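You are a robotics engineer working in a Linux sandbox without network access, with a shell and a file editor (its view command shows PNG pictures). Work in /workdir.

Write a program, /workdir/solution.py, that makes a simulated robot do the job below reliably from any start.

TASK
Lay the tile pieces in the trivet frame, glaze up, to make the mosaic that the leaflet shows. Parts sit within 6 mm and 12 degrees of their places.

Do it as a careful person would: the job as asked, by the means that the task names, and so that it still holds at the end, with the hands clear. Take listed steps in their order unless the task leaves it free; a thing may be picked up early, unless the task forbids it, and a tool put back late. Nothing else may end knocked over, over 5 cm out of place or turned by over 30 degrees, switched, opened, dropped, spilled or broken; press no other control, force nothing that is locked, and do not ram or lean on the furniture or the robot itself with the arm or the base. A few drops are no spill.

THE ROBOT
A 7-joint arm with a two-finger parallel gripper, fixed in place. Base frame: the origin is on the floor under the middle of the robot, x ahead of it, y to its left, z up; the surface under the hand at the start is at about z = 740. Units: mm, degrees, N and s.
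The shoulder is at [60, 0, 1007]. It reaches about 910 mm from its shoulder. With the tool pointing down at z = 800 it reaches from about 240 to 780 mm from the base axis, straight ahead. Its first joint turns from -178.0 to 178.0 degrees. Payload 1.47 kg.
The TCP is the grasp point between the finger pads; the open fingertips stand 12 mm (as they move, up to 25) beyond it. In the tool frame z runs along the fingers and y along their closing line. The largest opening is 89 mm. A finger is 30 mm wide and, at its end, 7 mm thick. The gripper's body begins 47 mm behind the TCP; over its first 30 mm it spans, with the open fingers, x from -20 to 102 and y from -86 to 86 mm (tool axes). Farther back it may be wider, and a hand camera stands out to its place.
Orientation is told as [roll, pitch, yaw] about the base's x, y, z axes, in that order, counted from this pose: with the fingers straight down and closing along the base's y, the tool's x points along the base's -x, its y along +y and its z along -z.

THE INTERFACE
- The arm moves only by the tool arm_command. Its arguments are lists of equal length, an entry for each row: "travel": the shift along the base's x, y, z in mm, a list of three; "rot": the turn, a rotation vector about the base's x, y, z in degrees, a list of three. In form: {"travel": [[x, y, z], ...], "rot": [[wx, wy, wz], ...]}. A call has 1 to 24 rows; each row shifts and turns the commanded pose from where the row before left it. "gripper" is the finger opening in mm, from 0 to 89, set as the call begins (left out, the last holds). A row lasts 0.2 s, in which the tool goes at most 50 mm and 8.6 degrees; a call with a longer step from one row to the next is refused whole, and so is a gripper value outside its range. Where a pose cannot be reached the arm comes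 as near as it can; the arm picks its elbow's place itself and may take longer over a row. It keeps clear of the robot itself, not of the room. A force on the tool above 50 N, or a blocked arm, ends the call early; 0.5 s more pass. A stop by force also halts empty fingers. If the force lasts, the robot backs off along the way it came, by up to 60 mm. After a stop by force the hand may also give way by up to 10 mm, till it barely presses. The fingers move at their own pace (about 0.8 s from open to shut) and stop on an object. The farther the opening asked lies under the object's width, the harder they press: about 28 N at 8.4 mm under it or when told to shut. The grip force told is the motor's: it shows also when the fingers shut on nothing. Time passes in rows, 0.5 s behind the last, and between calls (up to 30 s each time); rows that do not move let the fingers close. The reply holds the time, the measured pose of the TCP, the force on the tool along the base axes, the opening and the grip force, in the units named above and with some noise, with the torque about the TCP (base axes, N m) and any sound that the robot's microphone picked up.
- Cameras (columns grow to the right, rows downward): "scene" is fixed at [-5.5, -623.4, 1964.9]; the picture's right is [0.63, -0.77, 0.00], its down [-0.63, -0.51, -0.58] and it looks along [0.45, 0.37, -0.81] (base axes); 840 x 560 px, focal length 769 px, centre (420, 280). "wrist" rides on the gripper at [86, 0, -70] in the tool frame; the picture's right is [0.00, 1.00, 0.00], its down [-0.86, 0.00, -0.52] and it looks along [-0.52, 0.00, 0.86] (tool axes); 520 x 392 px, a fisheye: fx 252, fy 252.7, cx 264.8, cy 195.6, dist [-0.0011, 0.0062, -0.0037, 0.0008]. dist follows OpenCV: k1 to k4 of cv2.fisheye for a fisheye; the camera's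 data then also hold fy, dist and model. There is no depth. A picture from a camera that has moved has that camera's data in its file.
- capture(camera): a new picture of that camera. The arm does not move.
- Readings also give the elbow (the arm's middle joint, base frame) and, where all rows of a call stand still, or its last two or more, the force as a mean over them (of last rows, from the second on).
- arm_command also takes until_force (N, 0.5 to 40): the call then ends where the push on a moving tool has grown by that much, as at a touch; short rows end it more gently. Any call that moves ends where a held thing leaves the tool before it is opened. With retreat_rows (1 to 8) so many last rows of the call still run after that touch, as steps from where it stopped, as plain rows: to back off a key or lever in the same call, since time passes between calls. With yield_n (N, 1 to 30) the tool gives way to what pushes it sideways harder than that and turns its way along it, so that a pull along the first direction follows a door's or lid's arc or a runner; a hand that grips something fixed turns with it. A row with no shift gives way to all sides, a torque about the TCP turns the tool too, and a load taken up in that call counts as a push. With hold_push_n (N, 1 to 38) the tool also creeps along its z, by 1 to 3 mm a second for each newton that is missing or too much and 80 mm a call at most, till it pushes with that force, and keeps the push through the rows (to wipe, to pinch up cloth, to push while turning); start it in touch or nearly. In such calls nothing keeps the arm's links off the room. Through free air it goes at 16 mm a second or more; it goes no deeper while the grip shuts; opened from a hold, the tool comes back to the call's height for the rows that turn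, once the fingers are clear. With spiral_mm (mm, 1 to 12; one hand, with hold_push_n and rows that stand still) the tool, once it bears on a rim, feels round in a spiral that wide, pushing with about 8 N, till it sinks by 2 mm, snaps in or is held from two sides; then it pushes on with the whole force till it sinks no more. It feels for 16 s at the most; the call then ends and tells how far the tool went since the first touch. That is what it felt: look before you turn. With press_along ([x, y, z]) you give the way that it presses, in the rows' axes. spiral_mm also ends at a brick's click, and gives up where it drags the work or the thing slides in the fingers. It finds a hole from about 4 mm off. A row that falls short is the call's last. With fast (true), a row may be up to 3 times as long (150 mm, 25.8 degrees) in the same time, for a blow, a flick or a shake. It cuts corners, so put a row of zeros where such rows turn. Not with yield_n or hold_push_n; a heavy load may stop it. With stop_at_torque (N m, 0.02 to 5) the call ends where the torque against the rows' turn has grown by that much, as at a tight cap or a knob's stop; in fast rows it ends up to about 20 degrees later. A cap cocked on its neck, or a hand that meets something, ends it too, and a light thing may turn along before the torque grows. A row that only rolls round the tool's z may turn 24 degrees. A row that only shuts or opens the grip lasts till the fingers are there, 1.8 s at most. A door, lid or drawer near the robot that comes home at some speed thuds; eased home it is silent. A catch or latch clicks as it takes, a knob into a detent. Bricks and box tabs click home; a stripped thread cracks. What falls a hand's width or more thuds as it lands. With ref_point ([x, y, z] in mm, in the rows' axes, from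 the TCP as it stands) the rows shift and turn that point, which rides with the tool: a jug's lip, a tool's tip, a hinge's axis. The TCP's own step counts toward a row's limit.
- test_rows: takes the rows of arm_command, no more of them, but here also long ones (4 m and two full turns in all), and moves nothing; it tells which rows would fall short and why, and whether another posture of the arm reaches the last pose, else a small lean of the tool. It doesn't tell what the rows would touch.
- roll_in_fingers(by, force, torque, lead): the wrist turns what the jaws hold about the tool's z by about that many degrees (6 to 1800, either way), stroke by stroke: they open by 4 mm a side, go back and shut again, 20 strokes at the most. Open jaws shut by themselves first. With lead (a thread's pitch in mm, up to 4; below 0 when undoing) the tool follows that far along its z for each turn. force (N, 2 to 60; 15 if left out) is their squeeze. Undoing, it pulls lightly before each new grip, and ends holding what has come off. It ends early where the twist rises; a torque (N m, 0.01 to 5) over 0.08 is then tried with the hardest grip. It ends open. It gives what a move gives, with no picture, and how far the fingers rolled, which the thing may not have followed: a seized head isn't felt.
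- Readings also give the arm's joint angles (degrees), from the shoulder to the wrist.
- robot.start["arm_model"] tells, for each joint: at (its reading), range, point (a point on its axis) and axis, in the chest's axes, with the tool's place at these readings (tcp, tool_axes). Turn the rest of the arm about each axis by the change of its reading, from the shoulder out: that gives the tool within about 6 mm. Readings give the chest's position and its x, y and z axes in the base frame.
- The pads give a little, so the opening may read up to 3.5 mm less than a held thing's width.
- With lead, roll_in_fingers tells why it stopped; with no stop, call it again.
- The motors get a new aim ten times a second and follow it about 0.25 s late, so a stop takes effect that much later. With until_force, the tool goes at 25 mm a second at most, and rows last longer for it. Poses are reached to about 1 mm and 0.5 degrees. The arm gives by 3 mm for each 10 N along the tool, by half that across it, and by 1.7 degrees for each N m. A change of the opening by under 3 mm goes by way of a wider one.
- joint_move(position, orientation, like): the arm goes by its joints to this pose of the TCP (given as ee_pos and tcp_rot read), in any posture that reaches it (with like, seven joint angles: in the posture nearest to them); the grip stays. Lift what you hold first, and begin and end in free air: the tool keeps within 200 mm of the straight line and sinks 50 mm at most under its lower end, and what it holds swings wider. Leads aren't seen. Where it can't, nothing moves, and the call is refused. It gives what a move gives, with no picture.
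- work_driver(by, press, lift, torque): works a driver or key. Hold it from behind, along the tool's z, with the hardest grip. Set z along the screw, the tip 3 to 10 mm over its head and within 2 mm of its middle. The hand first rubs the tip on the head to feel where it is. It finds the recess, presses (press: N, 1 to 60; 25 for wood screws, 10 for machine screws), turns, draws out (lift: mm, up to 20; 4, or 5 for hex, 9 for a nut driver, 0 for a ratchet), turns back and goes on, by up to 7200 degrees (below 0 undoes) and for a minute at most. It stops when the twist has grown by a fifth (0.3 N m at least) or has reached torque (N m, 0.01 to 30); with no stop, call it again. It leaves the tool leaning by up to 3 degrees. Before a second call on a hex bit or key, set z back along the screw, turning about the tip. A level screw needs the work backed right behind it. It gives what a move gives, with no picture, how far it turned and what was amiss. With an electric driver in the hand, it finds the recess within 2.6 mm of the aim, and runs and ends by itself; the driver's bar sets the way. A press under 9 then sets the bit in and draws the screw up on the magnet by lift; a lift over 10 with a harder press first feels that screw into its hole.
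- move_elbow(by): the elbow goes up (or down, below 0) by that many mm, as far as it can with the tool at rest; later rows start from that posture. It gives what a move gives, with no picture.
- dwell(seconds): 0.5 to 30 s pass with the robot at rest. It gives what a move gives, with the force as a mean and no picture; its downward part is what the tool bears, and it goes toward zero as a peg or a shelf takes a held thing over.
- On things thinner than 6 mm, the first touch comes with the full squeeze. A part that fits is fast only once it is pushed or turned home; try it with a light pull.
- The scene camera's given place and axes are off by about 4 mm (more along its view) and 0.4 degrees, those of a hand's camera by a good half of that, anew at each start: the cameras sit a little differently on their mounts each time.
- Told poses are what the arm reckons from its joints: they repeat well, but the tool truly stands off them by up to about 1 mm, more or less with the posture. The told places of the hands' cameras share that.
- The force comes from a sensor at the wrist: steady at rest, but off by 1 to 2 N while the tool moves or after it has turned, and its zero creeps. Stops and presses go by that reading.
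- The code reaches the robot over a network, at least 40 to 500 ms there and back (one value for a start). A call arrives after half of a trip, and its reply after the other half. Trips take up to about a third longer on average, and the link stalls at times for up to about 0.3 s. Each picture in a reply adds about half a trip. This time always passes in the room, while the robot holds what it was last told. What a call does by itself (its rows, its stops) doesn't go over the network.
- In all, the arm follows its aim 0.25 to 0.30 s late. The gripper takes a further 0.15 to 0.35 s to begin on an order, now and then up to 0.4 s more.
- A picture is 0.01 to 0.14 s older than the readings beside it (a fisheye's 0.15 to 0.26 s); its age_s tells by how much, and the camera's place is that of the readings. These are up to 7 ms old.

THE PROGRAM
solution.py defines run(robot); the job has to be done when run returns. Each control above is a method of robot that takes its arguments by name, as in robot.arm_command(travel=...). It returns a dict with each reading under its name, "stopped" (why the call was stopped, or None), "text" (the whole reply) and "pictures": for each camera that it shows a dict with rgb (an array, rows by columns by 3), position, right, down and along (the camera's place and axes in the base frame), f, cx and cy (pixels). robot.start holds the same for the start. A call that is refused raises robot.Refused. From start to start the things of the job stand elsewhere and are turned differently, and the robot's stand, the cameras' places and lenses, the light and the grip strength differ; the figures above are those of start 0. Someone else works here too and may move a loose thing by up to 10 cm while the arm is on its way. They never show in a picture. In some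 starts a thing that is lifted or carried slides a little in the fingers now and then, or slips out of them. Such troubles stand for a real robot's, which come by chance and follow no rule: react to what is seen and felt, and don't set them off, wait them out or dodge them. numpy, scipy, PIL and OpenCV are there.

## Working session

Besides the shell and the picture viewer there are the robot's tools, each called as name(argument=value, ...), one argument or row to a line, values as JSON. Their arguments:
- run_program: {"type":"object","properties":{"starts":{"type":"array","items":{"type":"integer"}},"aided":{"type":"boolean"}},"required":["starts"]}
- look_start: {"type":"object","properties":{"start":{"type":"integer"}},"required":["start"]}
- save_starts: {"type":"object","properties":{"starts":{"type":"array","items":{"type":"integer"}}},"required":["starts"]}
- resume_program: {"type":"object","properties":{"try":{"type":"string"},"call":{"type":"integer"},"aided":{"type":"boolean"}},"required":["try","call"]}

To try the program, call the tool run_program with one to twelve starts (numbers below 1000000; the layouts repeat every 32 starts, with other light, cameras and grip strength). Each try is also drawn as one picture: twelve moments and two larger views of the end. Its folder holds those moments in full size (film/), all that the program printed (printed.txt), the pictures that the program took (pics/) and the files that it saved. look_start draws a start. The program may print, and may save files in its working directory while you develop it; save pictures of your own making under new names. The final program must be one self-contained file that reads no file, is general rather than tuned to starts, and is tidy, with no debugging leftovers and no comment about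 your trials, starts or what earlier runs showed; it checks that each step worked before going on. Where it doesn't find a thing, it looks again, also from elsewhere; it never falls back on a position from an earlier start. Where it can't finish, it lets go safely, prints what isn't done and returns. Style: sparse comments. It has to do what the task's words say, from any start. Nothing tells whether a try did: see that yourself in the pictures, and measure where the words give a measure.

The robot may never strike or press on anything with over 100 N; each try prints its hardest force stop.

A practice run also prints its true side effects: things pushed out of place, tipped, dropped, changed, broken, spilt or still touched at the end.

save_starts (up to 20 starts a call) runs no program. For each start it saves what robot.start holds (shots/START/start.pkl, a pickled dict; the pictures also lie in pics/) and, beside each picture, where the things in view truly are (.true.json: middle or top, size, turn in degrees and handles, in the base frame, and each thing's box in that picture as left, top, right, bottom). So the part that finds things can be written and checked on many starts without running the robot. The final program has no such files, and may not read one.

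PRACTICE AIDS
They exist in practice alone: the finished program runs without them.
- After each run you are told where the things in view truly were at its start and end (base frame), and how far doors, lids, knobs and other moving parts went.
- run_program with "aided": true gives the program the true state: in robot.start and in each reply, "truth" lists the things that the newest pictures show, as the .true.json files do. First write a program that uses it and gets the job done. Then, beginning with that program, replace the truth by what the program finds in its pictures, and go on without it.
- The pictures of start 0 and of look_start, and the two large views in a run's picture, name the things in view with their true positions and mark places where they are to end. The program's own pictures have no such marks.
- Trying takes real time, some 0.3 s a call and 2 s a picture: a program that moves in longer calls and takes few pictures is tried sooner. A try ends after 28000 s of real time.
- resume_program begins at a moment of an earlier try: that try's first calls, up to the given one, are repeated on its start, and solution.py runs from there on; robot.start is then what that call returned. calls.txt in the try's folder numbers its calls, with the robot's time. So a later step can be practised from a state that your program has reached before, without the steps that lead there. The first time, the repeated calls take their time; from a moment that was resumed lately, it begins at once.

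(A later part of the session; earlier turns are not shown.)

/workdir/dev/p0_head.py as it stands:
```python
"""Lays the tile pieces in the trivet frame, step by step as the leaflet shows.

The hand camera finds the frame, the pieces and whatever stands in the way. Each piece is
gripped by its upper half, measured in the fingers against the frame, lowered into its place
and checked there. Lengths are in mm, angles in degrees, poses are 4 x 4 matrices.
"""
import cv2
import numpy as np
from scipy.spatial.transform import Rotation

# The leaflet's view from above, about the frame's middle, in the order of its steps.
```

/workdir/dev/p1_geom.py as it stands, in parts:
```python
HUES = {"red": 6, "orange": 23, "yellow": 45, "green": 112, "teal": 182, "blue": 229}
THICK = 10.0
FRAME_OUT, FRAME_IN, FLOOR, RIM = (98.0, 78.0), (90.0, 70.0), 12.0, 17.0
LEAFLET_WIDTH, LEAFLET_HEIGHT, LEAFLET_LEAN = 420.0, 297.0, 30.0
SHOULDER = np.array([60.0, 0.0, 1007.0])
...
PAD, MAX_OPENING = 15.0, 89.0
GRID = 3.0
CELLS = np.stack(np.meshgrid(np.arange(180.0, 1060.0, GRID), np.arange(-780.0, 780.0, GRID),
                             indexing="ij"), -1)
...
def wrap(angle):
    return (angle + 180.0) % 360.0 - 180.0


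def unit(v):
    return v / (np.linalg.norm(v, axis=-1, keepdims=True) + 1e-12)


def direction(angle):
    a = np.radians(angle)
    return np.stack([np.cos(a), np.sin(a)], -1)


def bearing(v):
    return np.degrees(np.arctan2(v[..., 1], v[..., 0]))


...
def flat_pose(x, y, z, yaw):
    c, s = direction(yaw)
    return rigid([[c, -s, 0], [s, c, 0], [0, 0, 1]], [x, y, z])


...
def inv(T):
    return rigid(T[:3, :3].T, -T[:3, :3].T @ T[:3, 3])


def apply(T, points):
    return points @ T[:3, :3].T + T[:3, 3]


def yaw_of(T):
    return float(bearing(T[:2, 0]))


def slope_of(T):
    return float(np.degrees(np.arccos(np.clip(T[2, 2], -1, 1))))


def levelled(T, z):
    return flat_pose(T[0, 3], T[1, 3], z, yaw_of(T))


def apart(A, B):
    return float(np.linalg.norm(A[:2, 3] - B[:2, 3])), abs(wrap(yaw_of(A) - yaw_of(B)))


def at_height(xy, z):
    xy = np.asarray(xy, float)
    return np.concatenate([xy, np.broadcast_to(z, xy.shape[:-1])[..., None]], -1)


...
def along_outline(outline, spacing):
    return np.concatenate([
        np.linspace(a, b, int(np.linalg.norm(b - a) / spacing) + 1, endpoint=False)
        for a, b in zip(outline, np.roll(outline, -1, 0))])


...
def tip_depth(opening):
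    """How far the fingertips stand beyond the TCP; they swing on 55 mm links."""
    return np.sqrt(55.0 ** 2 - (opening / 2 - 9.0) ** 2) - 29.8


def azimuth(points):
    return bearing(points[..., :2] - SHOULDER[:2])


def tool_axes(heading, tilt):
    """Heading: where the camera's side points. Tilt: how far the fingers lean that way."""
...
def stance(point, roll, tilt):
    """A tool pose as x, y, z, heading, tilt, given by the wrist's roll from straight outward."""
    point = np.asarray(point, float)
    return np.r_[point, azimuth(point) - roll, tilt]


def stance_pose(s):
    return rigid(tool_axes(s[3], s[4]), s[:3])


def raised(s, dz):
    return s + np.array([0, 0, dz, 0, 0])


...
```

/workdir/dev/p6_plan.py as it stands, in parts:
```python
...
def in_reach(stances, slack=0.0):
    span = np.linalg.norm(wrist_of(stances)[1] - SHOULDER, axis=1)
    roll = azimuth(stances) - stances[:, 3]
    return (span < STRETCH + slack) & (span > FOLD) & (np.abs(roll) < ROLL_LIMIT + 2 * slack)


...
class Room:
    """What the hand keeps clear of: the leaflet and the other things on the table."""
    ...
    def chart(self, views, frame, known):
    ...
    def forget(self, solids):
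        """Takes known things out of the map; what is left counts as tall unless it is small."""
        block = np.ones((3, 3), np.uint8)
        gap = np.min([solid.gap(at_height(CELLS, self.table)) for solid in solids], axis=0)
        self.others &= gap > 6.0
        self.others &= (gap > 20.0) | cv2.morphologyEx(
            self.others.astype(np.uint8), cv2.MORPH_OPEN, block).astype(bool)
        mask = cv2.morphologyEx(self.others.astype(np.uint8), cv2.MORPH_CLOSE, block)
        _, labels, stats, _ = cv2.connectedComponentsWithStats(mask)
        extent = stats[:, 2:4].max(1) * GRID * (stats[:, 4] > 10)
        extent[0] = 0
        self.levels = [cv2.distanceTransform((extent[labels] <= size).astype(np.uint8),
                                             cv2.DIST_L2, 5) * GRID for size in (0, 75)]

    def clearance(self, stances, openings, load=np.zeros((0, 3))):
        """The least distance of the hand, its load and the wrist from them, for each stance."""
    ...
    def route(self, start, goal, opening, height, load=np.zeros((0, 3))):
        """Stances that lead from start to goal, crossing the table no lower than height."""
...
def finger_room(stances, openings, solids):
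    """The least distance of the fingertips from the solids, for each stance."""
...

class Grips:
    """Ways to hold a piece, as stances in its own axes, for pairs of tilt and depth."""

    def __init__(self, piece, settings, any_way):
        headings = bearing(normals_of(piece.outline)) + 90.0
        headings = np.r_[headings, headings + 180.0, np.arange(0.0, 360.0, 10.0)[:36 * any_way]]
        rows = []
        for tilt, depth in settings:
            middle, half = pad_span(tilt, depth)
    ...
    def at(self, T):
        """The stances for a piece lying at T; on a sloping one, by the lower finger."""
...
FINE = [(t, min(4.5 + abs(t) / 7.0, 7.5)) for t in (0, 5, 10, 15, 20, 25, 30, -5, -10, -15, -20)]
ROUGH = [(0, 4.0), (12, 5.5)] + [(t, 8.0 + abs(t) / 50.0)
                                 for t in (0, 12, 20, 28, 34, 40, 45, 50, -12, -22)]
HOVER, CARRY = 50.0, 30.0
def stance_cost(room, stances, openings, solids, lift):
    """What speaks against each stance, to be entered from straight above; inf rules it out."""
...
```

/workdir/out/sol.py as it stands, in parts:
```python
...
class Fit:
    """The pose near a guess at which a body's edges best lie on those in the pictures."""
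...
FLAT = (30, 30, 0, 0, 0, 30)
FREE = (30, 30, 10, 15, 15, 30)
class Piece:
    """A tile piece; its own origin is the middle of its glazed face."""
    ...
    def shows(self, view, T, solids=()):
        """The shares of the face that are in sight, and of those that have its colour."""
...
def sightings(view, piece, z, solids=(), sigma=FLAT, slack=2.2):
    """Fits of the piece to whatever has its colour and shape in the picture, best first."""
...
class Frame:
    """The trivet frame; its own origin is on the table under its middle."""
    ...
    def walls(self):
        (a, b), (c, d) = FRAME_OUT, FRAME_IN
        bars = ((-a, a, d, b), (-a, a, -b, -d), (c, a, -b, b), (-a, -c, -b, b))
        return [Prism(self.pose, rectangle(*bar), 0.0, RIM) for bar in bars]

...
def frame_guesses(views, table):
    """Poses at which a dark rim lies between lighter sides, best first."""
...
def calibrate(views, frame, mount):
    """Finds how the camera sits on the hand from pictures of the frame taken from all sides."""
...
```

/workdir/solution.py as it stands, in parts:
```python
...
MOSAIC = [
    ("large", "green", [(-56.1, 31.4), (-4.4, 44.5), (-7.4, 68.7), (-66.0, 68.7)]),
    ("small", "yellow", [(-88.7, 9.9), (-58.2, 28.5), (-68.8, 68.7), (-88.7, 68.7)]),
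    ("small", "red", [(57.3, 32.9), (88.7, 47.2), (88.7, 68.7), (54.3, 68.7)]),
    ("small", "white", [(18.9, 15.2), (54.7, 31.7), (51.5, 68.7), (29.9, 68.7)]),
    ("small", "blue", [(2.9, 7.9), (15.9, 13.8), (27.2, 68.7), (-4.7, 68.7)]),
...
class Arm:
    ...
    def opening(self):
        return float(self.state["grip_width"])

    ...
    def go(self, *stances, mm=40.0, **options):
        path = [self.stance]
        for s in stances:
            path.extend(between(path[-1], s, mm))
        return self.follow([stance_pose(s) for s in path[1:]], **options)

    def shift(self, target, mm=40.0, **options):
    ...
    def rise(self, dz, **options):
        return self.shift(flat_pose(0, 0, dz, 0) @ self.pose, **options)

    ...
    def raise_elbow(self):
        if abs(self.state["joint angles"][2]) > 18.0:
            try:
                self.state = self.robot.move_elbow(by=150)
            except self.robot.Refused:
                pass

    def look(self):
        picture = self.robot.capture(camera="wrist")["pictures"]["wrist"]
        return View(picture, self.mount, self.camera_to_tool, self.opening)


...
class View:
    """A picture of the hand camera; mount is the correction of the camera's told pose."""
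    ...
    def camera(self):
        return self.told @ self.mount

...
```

View /workdir/out/a.png

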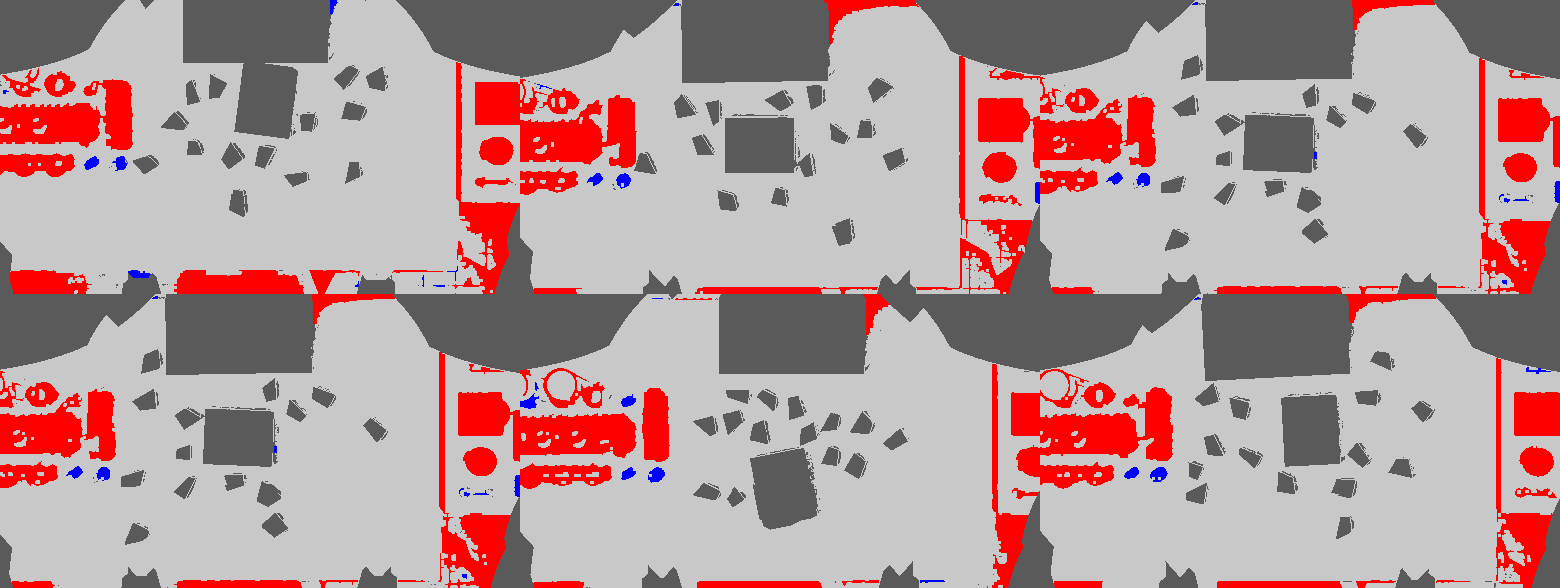

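```bash
cd /workdir; python - <<'E'
s=open('dev/p6_plan.py').read()
old=s[s.index('        block = np.ones((3, 3), np.uint8)'):s.index('        self.levels = [cv2.distance')]
new='''        block = np.ones((3, 3), np.uint8)
        gap = np.min([solid.gap(at_height(CELLS, self.table)) for solid in solids], axis=0)
        mask = (self.others & (gap > 6.0)).astype(np.uint8)
        mask = np.where(gap > 20.0, mask, cv2.morphologyEx(mask, cv2.MORPH_OPEN, block))
        _, labels, stats, _ = cv2.connectedComponentsWithStats(
            cv2.morphologyEx(mask, cv2.MORPH_CLOSE, block))
        shadow = np.bincount(labels[gap > 24.0], minlength=len(stats)) == 0
        extent = stats[:, 2:4].max(1) * GRID * ((stats[:, 4] > 10) & ~shadow)
        extent[0] = 0
        self.others = extent[labels] > 0
'''
s=s.replace(old,new)
open('dev/p6_plan.py','w').write(s)
s=open('dev/p1_geom.py').read()
s=s.replace('THICK = 10.0\n','TABLE, THICK = 740.0, 10.0\n')
open('dev/p1_geom.py','w').write(s)
E
cat > dev/p7_job.py <<'E'
# ---------------------------------------------------------------- the job

SURVEY = [(440, 270, 8), (650, 330, 28), (680, 0, 28), (650, -330, 28), (440, -300, 8), (450, 0, 8)]
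SECOND_SURVEY = [(380, 120, 0), (560, 200, 12), (700, 150, 32), (700, -150, 32), (620, -450, 28),
                 (560, -200, 12), (380, -420, 4), (380, -150, 0)]


class Trouble(Exception):
    """A step did not work."""


class Job:
    def __init__(self, robot):
        self.arm, self.frame, self.room = Arm(robot), Frame(), Room(TABLE)
        self.pieces = [Piece(*entry) for entry in MOSAIC]
        self.fine = {p: Grips(p, FINE, False) for p in self.pieces}
        self.rough = {}
        self.unsure = set(self.pieces)
        self.held = None

    @property
    def table(self):
        return self.room.table

    def laid(self, but=None):
        return [p for p in self.pieces if p.seat is not None and p is not but]

    def solids(self, but=None, grow=0.0):
        return [p.solid(p.pose, grow) for p in self.pieces if p.pose is not None and p is not but]

    # ------------------------------------------------------------ moving

    def travel(self, goal, opening=None, load=np.zeros((0, 3)), rest=1):
        here = self.arm.stance
        options = {} if opening is None else {"gripper": float(opening)}
        height = here[2] if len(load) else self.table + 70.0
        way = self.room.route(here, goal, max(self.arm.opening, opening or 0.0), height, load)
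        if way is None:
            raise Trouble("no clear way")
        stopped = self.arm.go(*way, mm=28.0 if len(load) else 40.0, rest=rest, **options)
        if stopped:
            raise Trouble(stopped)

    def settle(self, target):
        for _ in range(3):
            error = inv(target) @ self.arm.pose
            turn = np.linalg.norm(Rotation.from_matrix(error[:3, :3]).as_rotvec(degrees=True))
            if np.linalg.norm(error[:3, 3]) < 0.35 and turn < 0.35:
                return
            stopped = self.arm.shift(target, rest=1, until_force=8.0)
            if stopped:
                raise Trouble(stopped)

    def view_of(self, point, distance, rolls=(0, 40, -40, 80, -80)):
        """A picture of the point from that far, with the first of the rolls that is free."""
        aim = np.array([86.0 - 0.33 * distance, 0.0, 0.945 * distance - 70.0])
        inward = np.r_[unit(SHOULDER[:2] - point[:2]), 0.0]
        options = sorted((tilt + 0.3 * pull + 25 * k, roll, tilt, pull)
                         for k, roll in enumerate(rolls) for tilt in range(0, 50, 8)
                         for pull in (0, 30, 60, 90))
        stances = np.array([stance(point + pull * inward, roll, tilt)
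                            for _, roll, tilt, pull in options])
        stances[:, :3] -= tool_axes(stances[:, 3], stances[:, 4]) @ aim
        stances[:, 2] = np.maximum(stances[:, 2], self.table + 70.0)
        ok = in_reach(stances) & (self.room.clearance(stances, MAX_OPENING) > 14.0)
        if not ok.any():
            raise Trouble("no place to look from")
        self.travel(stances[ok.argmax()], MAX_OPENING, rest=2)
        return self.arm.look()

    # ------------------------------------------------------------ looking

    def survey(self, spots):
        side = 1.0 if self.arm.stance[1] > 0 else -1.0
        self.arm.raise_elbow()
        views = []
        for x, y, tilt in spots if side > 0 else spots[-2::-1] + spots[-1:]:
            goal = stance((x, y, self.table + 220.0), 0.0, tilt)
            way = self.room.route(self.arm.stance, goal, MAX_OPENING, goal[2])
            if way and not self.arm.go(*way, rest=2, gripper=MAX_OPENING):
                views.append(self.arm.look())
        return views

    def find_frame(self, views):
        def fitted(guess):
            return Fit(lambda T, reach: [m for v in views for m in self.frame.marks(v, T, reach)],
                       guess, FLAT, (6, 4, 3, 2))

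        fits = [fitted(guess) for guess in frame_guesses(views, self.table)]
        if not fits:
            raise Trouble("the frame is not in sight")
        self.frame.pose = max(fits, key=lambda f: f.hits).pose

    def feel_table(self):
        spots = self.bare_spots(self.frame.pose[:2, 3], 35.0)
        if not len(spots):
            return
        start = stance(np.r_[spots[0], self.table + tip_depth(0.0) + 6.0], 0.0, 0.0)
        self.travel(raised(start, 45.0), 0.0)
        self.arm.go(start, mm=20.0, rest=1)
        if self.arm.rise(-11.0, mm=0.7, until_force=3.0):
            log('touch', self.arm.pose[2, 3] - tip_depth(self.arm.opening), self.arm.state['ft_force'], self.arm.opening)  #DEV
        self.arm.rise(50.0)

    def get_bearings(self):
        views = self.survey(SURVEY)
        try:
            self.find_frame(views)
        except Trouble:
            views += self.survey(SECOND_SURVEY)
            self.find_frame(views)
        self.spot(views)
        self.room.chart(views, self.frame, [self.frame.solid(5.0)] + self.solids(grow=4.0))
        self.feel_table()
        middle = self.frame.pose[:3, 3] + [0.0, 0.0, RIM]
        close = [self.view_of(middle, distance, rolls) for distance, rolls in (
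            (160.0, (-110, -85, -60, -30)), (200.0, (0, 20, -20)), (160.0, (110, 85, 60, 30)))]
        self.frame.pose = levelled(self.frame.pose, self.table)
        score = calibrate(views + close, self.frame, self.arm.mount)
        log('calib', score, self.frame.pose[:3, 3], yaw_of(self.frame.pose))  #DEV
        if score < 0.55:
            raise Trouble("the frame could not be measured")
        self.unsure = set(self.pieces)
        self.spot(views + close)
        log('missing', [p.name for p in self.unsure])  #DEV

    def spot(self, views):
        """Looks in the pictures for the pieces whose whereabouts are not sure."""
        for colour in sorted({p.colour for p in self.unsure}):
            twins = [p for p in self.pieces if p.colour == colour]
            found = [(fit.cost / fit.tried + fit.range / 1500.0, piece, fit.pose)
                     for piece in twins for view in views
                     for fit in sightings(view, piece, self.table + THICK)]
            taken = [p.pose for p in twins if p not in self.unsure]
            for _, piece, pose in sorted(found, key=lambda f: f[0]):
                if all(apart(pose, T)[0] > 22.0 for T in taken):
                    if piece in self.unsure:
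                        piece.pose = pose
                        self.unsure.discard(piece)
                        taken.append(pose)

    def review(self, view):
        """Notices loose pieces that no longer lie where they did."""
        eye = view.camera[:3, 3]
        for piece in self.pieces:
            if piece.seat is None and piece.pose is not None:
                offset = piece.pose[:3, 3] - eye
                if np.linalg.norm(offset[:2]) < -1.3 * offset[2]:
                    seen, match = piece.shows(view, piece.pose)
                    if seen > 0.7 and match < 0.5:
                        self.unsure.add(piece)
                        log('  doubt', piece.name, seen, match)  #DEV
        self.spot([view])

    def refit(self, piece, views, guess, sigma=FLAT, solids=()):
        """The best fit near the guess, from more starts if the first is poor."""
        best = piece.fit(views, guess, sigma, (9, 5, 3, 2), solids)
        for x, y, yaw in ((0, 0, 9), (0, 0, -9), (6, 0, 0), (-6, 0, 0), (0, 6, 0), (0, -6, 0),
                          (0, 0, 18), (0, 0, -18)):
            if best.score > 0.85:
                break
            fit = piece.fit(views, guess @ flat_pose(x, y, 0, yaw), sigma, (9, 5, 3, 2), solids)
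            best = max(best, fit, key=lambda f: f.hits)
        colour = max(piece.shows(view, best.pose, solids)[1] for view in views)
        best.good = best.score > 0.7 and best.hits > 0.4 * len(piece.edges.mid) and colour > 0.55
        return best

    def search(self, piece):
        self.unsure.add(piece)
        if piece.pose is not None:
            for distance, rolls in ((240.0, (0, 40, -40)), (220.0, (70, -70, 30, -30))):
                self.review(self.view_of(piece.pose[:3, 3], distance, rolls))
                if piece not in self.unsure:
                    return
        for spots in (SURVEY, SECOND_SURVEY):
            self.spot(self.survey(spots))
            if piece not in self.unsure:
                return
        raise Trouble("not found")

    def track_frame(self, view, hidden=(), but=None):
        """Fits the frame and the pieces in it, as one body, to the picture."""
        laid = self.laid(but)

        def marks_at(T, reach):
            marks = self.frame.marks(view, T, reach, [p.solid(T @ p.seat) for p in laid] + [*hidden])
            for p in laid:
                marks.append(p.marks(view, T @ p.seat, reach, hidden))
                marks[-1].points = apply(p.seat, marks[-1].points)
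            return marks

        fit = Fit(marks_at, levelled(self.frame.pose, self.table), (3, 3, 0.5, 0, 0, 1), (6, 3, 2))
        log('  frame', fit.score, fit.tried, (inv(self.frame.pose) @ fit.pose)[:2, 3], fit.pose[2, 3] - self.table, apart(self.frame.pose, fit.pose)[1])  #DEV
        if fit.score < 0.5:
            return False
        self.frame.pose = fit.pose
        for p in self.laid():
            p.pose = fit.pose @ p.seat
        return True

    # ------------------------------------------------------------ choosing

    def bare_spots(self, near, radius, but=None):
        """Points of the table with that much free room round them, the nearest first."""
        free = cv2.distanceTransform(self.room.bare.astype(np.uint8), cv2.DIST_L2, 5) * GRID
        spots = CELLS[::5, ::5][free[::5, ::5] > radius]
        spots = spots[np.abs(np.linalg.norm(spots - SHOULDER[:2], axis=1) - 500.0) < 130.0]
        for solid in [self.frame.solid()] + self.solids(but):
            spots = spots[solid.gap(at_height(spots, self.table + 5.0)) > radius]
        stances = np.array([stance((*xy, self.table + 25.0), 0.0, 0.0) for xy in spots])
        if len(spots):
            spots = spots[self.room.clearance(stances, 60.0) > 12.0]
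        return spots[np.argsort(np.linalg.norm(spots - near, axis=1))]

    def pick_cost(self, piece, grips, pose):
        around = self.solids(piece) + self.frame.walls()
        cost = stance_cost(self.room, grips.at(pose), grips.opening, around, HOVER)
        return cost + grips.flaw + 0.2 * np.abs(grips.local[:, 4])

    def place_cost(self, piece):
        grips = self.fine[piece]
        stances = grips.at(self.frame.pose @ piece.place)
        around = [p.solid(p.pose) for p in self.laid(piece)]
        return (stance_cost(self.room, stances, grips.width + 8.0, [], 30.0)
                + 1.5 * (finger_room(stances, grips.width + 4.0, around) < 1.0))

    def choose_grip(self, piece):
        """A grip that serves in the frame as well, else one for setting the piece aside first."""
        grips = self.fine[piece]
        cost = self.pick_cost(piece, grips, piece.pose) + self.place_cost(piece)
        if cost.min() > 18.0 or slope_of(piece.pose) > 3.0:
            if piece not in self.rough:
                self.rough[piece] = Grips(piece, ROUGH, True)
            other = self.pick_cost(piece, self.rough[piece], piece.pose)
            if other.min() + 10.0 < cost.min() or slope_of(piece.pose) > 3.0:
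                grips, cost = self.rough[piece], other
        if not np.isfinite(cost.min()):
            raise Trouble("no way to grip it")
        stances = grips.at(piece.pose)
        k = (cost + 0.004 * np.abs(stances[:, 3:] - self.arm.stance[3:]) @ [1.0, 5.0]).argmin()
        return Grip(stances[k], grips.width[k], grips.opening[k], grips is self.fine[piece])

    def best_seat(self, piece):
        """Its place in the frame, eased away from neighbours that lie a little off theirs."""
        steps = np.arange(-2.0, 2.1, 0.25)
        x, y, yaw = (a.ravel() for a in np.meshgrid(steps, steps, np.arange(-2.0, 2.1, 0.5)))
        ring = along_outline(piece.outline, 7.0)
        points = (np.linalg.norm(ring, axis=1)[:, None] * direction(bearing(ring) + yaw[:, None])
                  + np.stack([x, y], 1)[:, None] + piece.place[:2, 3])
        cost = 0.05 * (x ** 2 + y ** 2 + 0.5 * yaw ** 2)
        cost += np.maximum(1.4 + (np.abs(points) - FRAME_IN).max((1, 2)), 0.0) ** 2
        for other in self.pieces:
            if other is not piece and apart(other.place, piece.place)[0] < 85.0:
                there = other.place if other.seat is None else levelled(other.seat, FLOOR + THICK)
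                gap = other.solid(there).gap(at_height(points, FLOOR + THICK / 2)).min(1)
                cost += np.maximum(2.2 - gap, 0.0) ** 2 * (0.25 if other.seat is None else 1.0)
        k = cost.argmin()
        return piece.place @ flat_pose(x[k], y[k], 0.0, yaw[k])

    # ------------------------------------------------------------ handling

    def approach(self, piece):
        """Hovers over the piece and makes sure of it; returns the grip to take."""
        for _ in range(5):
            if piece in self.unsure:
                self.search(piece)
            hover = self.choose_grip(piece)
            self.travel(raised(hover.stance, HOVER), hover.opening, rest=2)
            view = self.arm.look()
            fit = self.refit(piece, [view], piece.pose)
            log('  hover', hover.stance, hover.width, hover.fine, 'fit', fit.score, fit.good, apart(fit.pose, piece.pose))  #DEV
            if fit.good:
                piece.pose = fit.pose
            else:
                self.unsure.add(piece)
            self.review(view)
            if fit.good:
                grip = self.choose_grip(piece)
                if np.abs(grip.stance - hover.stance).max() < 8.0:
                    return grip
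        raise Trouble("it could not be made out")

    def pick(self, piece, grip):
        self.arm.go(raised(grip.stance, HOVER - 10.0), gripper=float(grip.opening))
        stopped = (self.arm.go(raised(grip.stance, 10.0), mm=5.0, until_force=7.0)
                   or self.arm.go(grip.stance, mm=2.5, until_force=6.0))
        if stopped:
            raise Trouble("the fingers met something")
        self.settle(stance_pose(grip.stance))
        self.arm.grip(grip.width - 11.0)
        log('  grip', self.arm.opening - grip.width, self.arm.state['grip_force'], self.arm.stance - grip.stance, self.arm.state['ft_force'])  #DEV
        if self.arm.opening < grip.width - 9.0:
            raise Trouble("the fingers shut on nothing")
        self.held = inv(self.arm.pose) @ piece.pose
        if DEV_LOOK: self.measure_held(piece, self.arm.look())  #DEV
        stopped = self.arm.rise(CARRY, mm=10.0, rest=2)
        if stopped:
            raise Trouble(stopped)
        self.measure_held(piece, self.arm.look())

    def measure_held(self, piece, view):
        guess = view.tool @ self.held
        fit = self.refit(piece, [view], guess)
        free = piece.fit([view], fit.pose, FREE, (6, 3, 2))
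        log('  held', fit.score, fit.tried, fit.cost, (inv(view.tool) @ fit.pose)[:3, 3] - self.held[:3, 3], wrap(yaw_of(fit.pose) - yaw_of(guess)), 'free', free.score, free.cost, free.pose[:3, 3] - fit.pose[:3, 3], slope_of(free.pose))  #DEV
        if not fit.good or free.cost < 0.4 * fit.cost - 1.0:
            fit = self.refit(piece, [view], free.pose, FREE)
        if not fit.good:
            raise Trouble("it is not seen in the fingers")
        self.held = inv(view.tool) @ fit.pose
        piece.pose = fit.pose

    def carry(self, piece, target):
        """Brings the held piece over the target, at the height at which it is."""
        over = levelled(target, max(piece.pose[2, 3], self.table + THICK + CARRY))
        load = apply(self.held, at_height(piece.outline, -THICK))
        self.travel(stance_of(over @ inv(self.held)), load=load, rest=0)

    def let_go(self, widen=9.0):
        self.arm.grip(self.arm.opening + widen)
        self.held = None
        self.arm.rise(20.0, mm=10.0)

    def set_aside(self, piece):
        here = self.arm.stance
        best = (np.inf, None)
        placing = self.place_cost(piece)
        for radius in (70.0, 55.0, 42.0):
            for xy in self.bare_spots(piece.pose[:2, 3], radius, piece)[:60:6]:
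                for roll in (0, 30, -30, 60, -60, 100, -100):
                    yaw = yaw_of(piece.pose) + azimuth(xy) - roll - here[3]
                    target = flat_pose(*xy, self.table + THICK, yaw)
                    down = stance_of(target @ inv(self.held))[None]
                    cost = stance_cost(self.room, down, self.arm.opening + 14.0, [], HOVER)[0]
                    cost += (self.pick_cost(piece, self.fine[piece], target) + placing).min()
                    best = min(best, (cost + apart(target, piece.pose)[0] / 60.0, target),
                               key=lambda option: option[0])
            if best[0] < 20.0:
                break
        if best[1] is None:
            raise Trouble("no room to set it down")
        self.carry(piece, best[1])
        self.arm.go(raised(stance_of(best[1] @ inv(self.held)), 0.5), mm=4.0, until_force=5.0)
        log('  aside', best[1][:3, 3], self.arm.state['stopped'], self.arm.state['ft_force'])  #DEV
        piece.pose = levelled(self.arm.pose @ self.held, self.table + THICK)
        self.let_go(14.0)

    def release_height(self, piece, tool):
        """How far above its seat the piece is let go, so that the fingers touch nothing."""
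        around = [p.solid(p.pose) for p in self.laid(piece)] + self.frame.walls()
        lifts = np.arange(0.6, 9.1, 0.2)
        stances = np.array([raised(stance_of(tool), dz) for dz in lifts])
        free = np.minimum(*(finger_room(stances, self.arm.opening + more, around)
                            for more in (0.0, 9.0))) > 1.0
        return lifts[free.argmax()] if free.any() else lifts[-1]

    def insert(self, piece):
        seat = self.best_seat(piece)
        self.carry(piece, self.frame.pose @ seat)
        self.arm.shift(flat_pose(0, 0, THICK + 4.0, 0) @ self.frame.pose @ seat @ inv(self.held),
                       mm=10.0, rest=2)
        view = self.arm.look()
        self.measure_held(piece, view)
        if not self.track_frame(view, [piece.solid(piece.pose, 1.0)]):
            raise Trouble("the frame is not where it was")
        tool = self.frame.pose @ seat @ inv(self.held)
        lift = self.release_height(piece, tool)
        self.arm.shift(flat_pose(0, 0, THICK + 2.0, 0) @ tool, mm=3.0, rest=1)
        self.settle(flat_pose(0, 0, THICK + 2.0, 0) @ tool)
        stopped = self.arm.shift(flat_pose(0, 0, lift, 0) @ tool, mm=1.2, until_force=4.0)
        log('  down', (inv(piece.place) @ seat)[:2, 3], yaw_of(seat), 'lift', lift, stopped, self.arm.pose[:3, 3] - tool[:3, 3], self.arm.state['ft_force'], self.arm.state['moment'])  #DEV
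        piece.seat = seat
        piece.pose = self.frame.pose @ seat
        self.let_go()
        self.inspect(piece)

    def inspect(self, piece):
        view = self.view_of(piece.pose[:3, 3], 150.0, (azimuth(self.arm.stance) - self.arm.stance[3], 0))
        self.track_frame(view, [piece.solid(piece.pose, 1.0)], piece)
        fit = self.refit(piece, [view], piece.pose)
        seat = inv(self.frame.pose) @ fit.pose
        log('  laid', fit.score, (inv(piece.seat) @ seat)[:2, 3], yaw_of(seat) - yaw_of(piece.seat), 't', self.arm.state['time'])  #DEV
        piece.seat, piece.pose = seat, fit.pose

    def lay(self, piece):
        for _ in range(4):
            log(piece.name)  #DEV
            try:
                grip = self.approach(piece)
                self.pick(piece, grip)
                if grip.fine:
                    self.insert(piece)
                    return
                self.set_aside(piece)
            except Trouble as trouble:
                log('  TROUBLE', trouble)  #DEV
                self.let_go()
                self.unsure.add(piece)


def run(robot):
    job = Job(robot)
    job.get_bearings()
    for piece in job.pieces:
        job.lay(piece)
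    job.view_of(job.frame.pose[:3, 3], 220.0)
    dump(job)  #DEV
E
python - <<'E'
s=open('/workdir/dev/p1_geom.py').read()
s=s.replace('''def raised(s, dz):''','''def stance_of(T):
    heading = azimuth(T[:3, 3]) + wrap(bearing(T[:2, 1]) + 90.0 - azimuth(T[:3, 3]))
    return np.r_[T[:3, 3], heading, np.degrees(np.arcsin(T[2, 0]))]


def raised(s, dz):''')
open('/workdir/dev/p1_geom.py','w').write(s)
s=open('/workdir/dev/p6_plan.py').read()
s=s.replace('''class Grips:''','''Grip = namedtuple("Grip", "stance width opening fine")


class Grips:''')
open('/workdir/dev/p6_plan.py','w').write(s)
s=open('/workdir/dev/p0_head.py').read()
s=s.replace('import cv2\n','from collections import namedtuple\n\nimport cv2\n')
open('/workdir/dev/p0_head.py','w').write(s)
E
cat > dev/hooks.py <<'E'


import pickle as _pk
DEV_LOOK = True
_LOG = []; _VIEWS = []
def _fmt(a):
    if isinstance(a, (float, np.floating)): return '%.2f' % a
    if isinstance(a, (list, tuple, np.ndarray)): return '[' + ' '.join(_fmt(b) for b in a) + ']'
    return str(a)
def log(*a):
    line = ' '.join(_fmt(x) for x in a)
    _LOG.append(line)
    open('log.txt', 'a').write(line + '\n')
_look = Arm.look
def _look2(self):
    r = self.robot.capture(camera="wrist"); p = r["pictures"]["wrist"]
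    _VIEWS.append((len(_LOG), p, self.state, self.mount.copy(), r.get('truth')))
    open('log.txt', 'a').write('    #view %d\n' % (len(_VIEWS) - 1))
    return View(p, self.mount, self.camera_to_tool, self.opening)
Arm.look = _look2
def dump(job):
    _pk.dump(dict(start=job.arm.robot.start, views=_VIEWS, log=_LOG, frame=job.frame.pose, table=job.table,
                  seats={p.name: p.seat for p in job.pieces}), open('log.pkl', 'wb'))
    print('time', job.arm.state['time'], 'views', len(_VIEWS), 'troubles', sum('TROUBLE' in l for l in _LOG))
E
cat > build.sh <<'E'
#!/bin/bash
cd /workdir
if [ "$1" = final ]; then cat dev/p[0-9]_*.py | grep -v '#DEV$' > solution.py
else cat dev/p[0-9]_*.py dev/hooks.py > solution.py; fi
python -c "import ast;ast.parse(open('solution.py').read())" && wc -l solution.py
E
chmod +x build.sh; ./build.sh
```

```text
1324 solution.py
```

run_program(
  starts=[9],
  aided=true,
)

```text
start 9: the program ran to its end; ended at 700 s after 466 calls; force stops 0; side effects: none; picture: runs/008_start9/film.png
truly, at the start (base frame, mm): trivet frame middle [643.0, 51.0, 749.0], turned -89.0 degrees; small tile piece middle [645.0, -87.0, 745.0], turned 103.0 degrees; small tile piece middle [458.0, -155.0, 745.0], turned -140.0 degrees; small tile piece middle [600.0, -271.0, 745.0], turned -127.0 degrees; small tile piece middle [686.0, 369.0, 745.0], turned -129.0 degrees; small tile piece middle [501.0, -57.0, 745.0], turned -102.0 degrees; small tile piece middle [455.0, 436.0, 745.0], turned 13.0 degrees; small tile piece middle [777.0, 31.0, 745.0], turned -119.0 degrees; large tile piece middle [592.0, 264.0, 745.0], turned -151.0 degrees; large tile piece middle [538.0, -172.0, 745.0], turned 74.0 degrees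; large tile piece middle [746.0, -220.0, 745.0], turned -39.0 degrees; large tile piece middle [462.0, 247.0, 745.0], turned -50.0 degrees; large tile piece middle [581.0, 361.0, 745.0], turned -92.0 degrees; large tile piece middle [468.0, 83.0, 745.0], turned 152.0 degrees; large tile piece middle [721.0, -122.0, 745.0], turned -87.0 degrees
truly, at the end (base frame, mm): trivet frame middle [643.0, 51.0, 749.0], turned -89.0 degrees; small tile piece middle [644.0, -87.0, 745.0], turned 103.0 degrees; small tile piece middle [684.0, 14.0, 757.0], turned -89.0 degrees; small tile piece middle [679.0, 126.0, 757.0], turned -90.0 degrees; small tile piece middle [680.0, 39.0, 757.0], turned -90.0 degrees; small tile piece middle [587.0, 71.0, 760.0], turned -79.0 degrees; small tile piece middle [455.0, 436.0, 745.0], turned 13.0 degrees; small tile piece middle [636.0, 116.0, 757.0], turned -89.0 degrees; large tile piece middle [627.0, 62.0, 757.0], turned -89.0 degrees; large tile piece middle [691.0, 91.0, 757.0], turned -91.0 degrees; large tile piece middle [587.0, 19.0, 760.0], turned -88.0 degrees; large tile piece middle [634.0, 18.0, 757.0], turned -90.0 degrees; large tile piece middle [581.0, 361.0, 745.0], turned -92.0 degrees; large tile piece middle [657.0, -17.0, 760.0], turned -87.0 degrees; large tile piece middle [657.0, 77.0, 757.0], turned -92.0 degrees; leaflet middle [924.0, 60.0, 873.0], turned -90.0 degrees
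time 700.4 views 126 troubles 15
```

```bash
cd /workdir; ls runs/008_start9; grep -v '#view' runs/008_start9/log.txt | cut -c1-220 | head -150
```

```text
calls.txt
film
film.png
log.pkl
log.txt
pics
printed.txt
solution.py
touch 738.94 [0.20 -0.20 -0.20] 0.00
calib 0.85 [642.26 50.79 740.00] -89.03
missing [small orange piece]
large green piece
  hover [534.71 -184.03 770.03 -105.12 0.00] 37.16 True fit 0.88 True [3.65 0.33]
  grip -0.66 26.60 [0.11 0.05 0.07 -0.15 -0.10] [-0.30 0.20 0.80]
  held 0.89 19 5.00 [-3.49 0.06 0.01] 0.25 free 1.00 2.46 [2.50 6.40 -6.32] 3.65
  held 0.95 20 3.30 [0.22 -0.00 -0.00] -0.28 free 1.00 1.28 [2.45 5.22 -5.31] 4.03
  held 0.95 19 3.30 [-1.46 0.42 0.00] -0.13 free 1.00 0.20 [-0.54 -3.31 -3.31] 1.25
  frame 0.92 38 [0.19 0.18] 0.11 0.02
  down [0.00 -0.25] 0.00 lift 0.60 None [-0.79 -0.26 1.21] [-0.10 0.00 0.00] [0.01 -0.01 -0.01]
  frame 0.82 104 [0.62 -0.24] -0.19 0.06
  laid 1.00 [-4.67 -0.36] -1.62 t 74.00
small yellow piece
  hover [596.73 -268.69 770.45 -36.62 0.00] 30.44 True fit 0.97 True [0.15 0.23]
  grip -0.44 27.60 [0.25 0.11 -0.05 0.10 0.00] [0.10 0.10 0.30]
  held 1.00 18 2.33 [-0.68 -0.45 -0.00] -1.42 free 1.00 0.00 [-1.09 0.50 -1.79] 0.48
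  held 1.00 18 1.49 [0.47 0.04 0.00] 0.20 free 1.00 0.25 [-0.73 0.49 -1.19] 1.34
  held 0.88 17 4.81 [-0.11 0.01 0.00] 0.32 free 1.00 1.06 [-2.59 -0.49 -3.37] 1.53
  frame 0.84 69 [-0.03 -0.11] -0.03 0.13
  down [-2.00 -2.00] 0.00 lift 5.60 stopped in row 5: the force on the tool changed by as much as was asked; the commanded pose now lies on the row's line, as far along as the tool got [0.99 -0.38 9.53] [0.00 0.00 0.90] 
  frame 0.92 104 [0.09 0.13] -0.34 0.23
  laid 0.93 [0.05 -0.52] -0.90 t 103.10
small red piece
  hover [640.44 -93.16 770.27 -52.62 0.00] 33.80 True fit 1.00 True [0.29 0.05]
  grip -0.60 24.20 [-0.49 0.58 -0.07 -0.12 0.10] [0.20 -0.10 0.20]
  held 1.00 15 0.25 [-0.47 -0.43 -0.00] 0.38 free 1.00 0.23 [-0.03 -0.01 0.00] 0.15
  TROUBLE it is not seen in the fingers
small red piece
  hover [640.65 -93.17 770.27 -52.58 0.00] 33.80 True fit 1.00 True [0.61 0.06]
  grip -0.60 25.60 [0.04 -0.06 0.13 0.22 0.00] [-0.10 0.00 0.20]
  held 1.00 15 0.34 [-0.28 -0.45 -0.00] -0.33 free 0.93 1.52 [0.01 -0.14 0.15] 0.68
  TROUBLE it is not seen in the fingers
small red piece
  hover [640.41 -93.03 770.27 -52.66 0.00] 33.80 True fit 1.00 True [0.73 0.13]
  grip -0.60 25.30 [0.62 0.36 -0.37 -0.11 0.10] [0.00 0.20 0.20]
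  held 1.00 15 0.24 [-0.39 -1.25 0.00] 0.15 free 1.00 0.14 [-0.04 -0.11 0.10] 0.61
  TROUBLE it is not seen in the fingers
small red piece
  hover [640.67 -92.93 770.27 -52.89 0.00] 33.80 True fit 1.00 True [0.92 0.10]
  grip -0.60 25.70 [0.02 0.19 -0.67 0.19 0.10] [0.20 0.20 0.30]
  held 1.00 15 0.30 [-0.11 -0.58 -0.00] 0.00 free 1.00 0.29 [0.02 -0.06 0.08] 0.17
  TROUBLE it is not seen in the fingers
small white piece
  hover [454.74 -157.60 770.40 -61.71 0.00] 31.51 True fit 1.00 True [0.44 0.21]
  grip 0.09 26.70 [0.94 -0.26 -0.40 -0.00 0.20] [-0.20 0.10 0.60]
  held 1.00 15 0.73 [-0.28 -0.91 0.00] -0.99 free 1.00 0.02 [-0.11 -0.15 -0.05] 0.87
  held 1.00 15 1.34 [-0.14 -0.05 -0.00] -0.27 free 1.00 0.10 [-0.02 -0.32 0.18] 1.09
  held 0.94 16 2.16 [0.95 0.14 0.00] 1.36 free 1.00 0.22 [-2.00 0.22 -2.51] 2.42
  frame 0.87 85 [-0.51 -0.65] -0.23 0.40
  down [0.00 -0.25] 0.00 lift 0.60 None [-0.29 0.12 0.43] [-0.10 -0.10 -0.30] [0.02 -0.02 0.01]
  frame 0.77 134 [0.82 0.60] 0.31 0.37
  laid 0.96 [-0.47 -0.72] -0.06 t 196.00
small blue piece
  hover [702.55 353.81 771.20 -31.76 10.00] 31.47 True fit 1.00 True [0.45 0.02]
  grip -10.67 0.10 [0.32 0.93 4.80 -0.44 0.00] [0.10 0.90 4.60]
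  TROUBLE the fingers shut on nothing
small blue piece
  hover [700.98 349.95 771.20 -33.87 10.00] 31.47 True fit 1.00 True [1.02 0.04]
  grip -11.47 0.10 [0.46 1.23 4.80 -0.45 -0.00] [-0.30 -0.10 1.10]
  TROUBLE the fingers shut on nothing
small blue piece
  hover [693.48 351.41 770.90 -35.41 5.00] 31.47 True fit 1.00 True [0.54 0.06]
  grip 0.13 27.50 [0.38 -0.13 -0.70 0.08 0.20] [0.10 0.10 0.50]
  held 0.90 20 6.46 [0.21 -0.13 0.02] -0.24 free 0.95 2.02 [-2.97 1.78 -4.37] 2.46
  held 0.90 20 2.55 [0.27 0.28 0.02] 0.50 free 1.00 1.49 [-1.48 0.77 -2.08] 1.52
  held 1.00 20 1.16 [0.12 -0.09 0.01] 0.05 free 1.00 0.14 [-1.44 -0.41 -1.92] 0.89
  frame 0.83 77 [-0.46 -1.06] -0.33 0.12
  down [0.00 -0.25] 0.00 lift 7.00 None [0.10 -0.08 6.83] [0.10 0.30 -0.10] [-0.04 0.01 -0.01]
  frame 0.85 163 [0.14 0.90] -0.32 0.38
  laid 0.87 [0.85 -1.11] -0.37 t 266.70
large white piece
  hover [729.56 -120.30 768.23 10.64 0.00] 52.59 True fit 1.00 True [0.26 0.11]
  grip -0.19 26.20 [-0.10 0.63 -0.53 -0.15 -0.10] [0.00 0.10 0.00]
  held 0.86 22 7.80 [-0.85 -1.22 -0.00] 0.77 free 0.87 5.34 [0.47 -0.08 0.28] 1.23
  held 0.82 22 5.94 [-0.31 0.23 0.00] -1.05 free 0.77 7.30 [0.02 0.09 0.02] 0.42
  held 0.83 23 8.41 [0.32 -0.09 -0.00] 0.30 free 0.88 4.90 [0.24 -0.38 0.01] 1.55
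  frame 0.89 137 [0.37 -0.46] -0.17 0.41
  down [0.00 0.00] 0.00 lift 5.80 None [-0.39 -0.29 6.07] [-0.10 -0.10 -0.10] [0.01 -0.01 0.00]
  frame 0.83 218 [-0.45 0.67] -0.11 0.25
  laid 1.00 [1.13 0.84] -2.45 t 291.30
small teal piece
  hover [775.65 27.64 769.76 -87.85 0.00] 40.27 True fit 0.88 True [1.09 0.16]
  hover [770.64 35.14 770.41 -29.03 10.00] 41.88 True fit 1.00 True [0.76 0.01]
  grip -0.28 26.40 [-0.45 0.11 -0.01 0.16 -0.30] [0.20 0.10 -0.10]
  held 1.00 21 0.67 [-0.48 -0.20 -0.08] -0.01 free 1.00 0.94 [0.48 -0.09 1.01] 0.70
  held 1.00 20 2.46 [0.02 0.04 0.00] 0.49 free 1.00 0.46 [0.64 -0.13 1.21] 0.79
  held 1.00 20 0.50 [0.17 0.02 0.03] -0.37 free 1.00 0.36 [0.13 0.09 0.29] 0.11
  frame 0.86 217 [0.38 -0.67] -0.23 0.08
  down [0.50 -0.25] -0.50 lift 4.20 None [0.24 0.01 4.63] [0.20 0.10 0.00] [-0.02 0.03 -0.01]
  frame 0.88 240 [-0.36 0.69] -0.19 0.02
  laid 1.00 [1.55 -1.15] 0.37 t 319.80
large yellow piece
  hover [451.92 244.55 769.46 53.76 0.00] 43.19 True fit 0.91 True [0.72 0.29]
  grip 0.01 27.80 [0.21 0.12 1.04 -0.27 -0.40] [0.30 0.10 1.10]
  held 0.74 23 10.42 [0.29 -0.18 -0.00] -0.03 free 0.88 6.33 [-0.49 -0.81 -1.91] 3.78
  held 0.65 23 13.45 [-0.13 0.03 0.00] 0.15 free 0.83 6.55 [-0.29 -0.26 -1.50] 3.50
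  held 0.83 24 10.47 [-0.26 -0.04 -0.01] 0.02 free 0.91 3.01 [0.77 0.20 1.83] 3.89
  frame 0.82 257 [-0.32 -0.54] -0.20 0.01
  down [0.75 -0.75] 0.00 lift 0.60 None [0.17 -0.20 0.17] [0.10 0.20 -0.10] [-0.02 0.02 0.00]
  frame 0.89 239 [0.15 0.41] -0.16 0.08
  laid 1.00 [-0.77 -0.19] -0.31 t 349.60
large teal piece
  hover [464.75 91.28 767.60 -4.18 0.00] 56.40 True fit 0.94 True [0.22 0.42]
  grip 1.10 27.80 [0.98 -0.15 0.30 -0.14 0.10] [0.00 -0.20 0.50]
  held 0.71 31 15.20 [1.33 -3.32 -0.02] 0.20 free 1.00 0.44 [5.61 -1.66 7.15] 4.78
  held 0.96 26 2.26 [0.22 -0.25 -0.01] 0.04 free 0.96 1.68 [1.04 -0.18 1.28] 2.13
  held 1.00 26 2.20 [-0.11 -0.01 0.00] 0.07 free 1.00 0.74 [-0.41 1.17 1.43] 0.81
  frame 0.94 198 [-0.25 0.47] 0.19 0.00
  down [-0.25 -0.25] 0.00 lift 7.40 None [-0.23 -0.05 8.17] [-0.30 -0.20 -0.70] [0.03 -0.04 0.00]
  frame 0.93 176 [-0.11 -0.48] 0.27 0.02
  laid 0.65 [1.08 1.05] 1.95 t 375.00
large red piece
  hover [572.75 354.41 769.50 -66.83 -5.00] 47.19 True fit 1.00 False [0.63 0.45]
  doubt large red piece 1.00 0.33
  hover [573.39 354.89 769.50 -67.25 -5.00] 47.19 True fit 1.00 False [0.46 0.04]
  doubt large red piece 1.00 0.40
  hover [573.08 354.88 769.50 -67.22 -5.00] 47.19 True fit 0.97 False [0.12 0.01]
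  doubt large red piece 1.00 0.46
  hover [573.38 354.78 769.50 -67.09 -5.00] 47.19 True fit 1.00 False [0.21 0.15]
  doubt large red piece 1.00 0.38
  hover [573.76 355.00 769.50 -67.14 -5.00] 47.19 True fit 1.00 False [0.94 0.08]
  doubt large red piece 1.00 0.40
  TROUBLE it could not be made out
large red piece
  hover [573.03 355.02 769.50 -67.24 -5.00] 47.19 True fit 1.00 False [0.13 0.01]
  doubt large red piece 1.00 0.42
  hover [573.22 354.98 769.50 -67.11 -5.00] 47.19 True fit 1.00 False [0.45 0.14]
  doubt large red piece 1.00 0.42
  hover [573.42 354.78 769.50 -67.18 -5.00] 47.19 True fit 1.00 False [0.19 0.06]
  doubt large red piece 1.00 0.35
  hover [573.27 355.10 769.50 -67.16 -5.00] 47.19 True fit 1.00 False [0.43 0.01]
  doubt large red piece 1.00 0.33
  hover [573.54 354.73 769.50 -67.29 -5.00] 47.19 True fit 1.00 False [0.85 0.23]
  doubt large red piece 1.00 0.42
  TROUBLE it could not be made out
large red piece
  hover [573.30 354.73 769.50 -67.12 -5.00] 47.19 True fit 1.00 False [0.32 0.08]
  doubt large red piece 1.00 0.31
  hover [573.10 354.82 769.50 -67.19 -5.00] 47.19 True fit 1.00 False [0.37 0.06]
  doubt large red piece 1.00 0.35
  hover [573.25 354.60 769.50 -67.31 -5.00] 47.19 True fit 0.88 False [0.35 0.01]
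  doubt large red piece 1.00 0.31
  hover [573.32 354.87 769.50 -67.36 -5.00] 47.19 True fit 0.91 False [0.16 0.10]
  doubt large red piece 1.00 0.42
  hover [573.29 354.90 769.50 -67.21 -5.00] 47.19 True fit 1.00 False [0.56 0.12]
  doubt large red piece 1.00 0.44
  TROUBLE it could not be made out
large red piece
  hover [572.90 355.15 769.50 -67.02 -5.00] 47.19 True fit 1.00 False [0.25 0.20]
```

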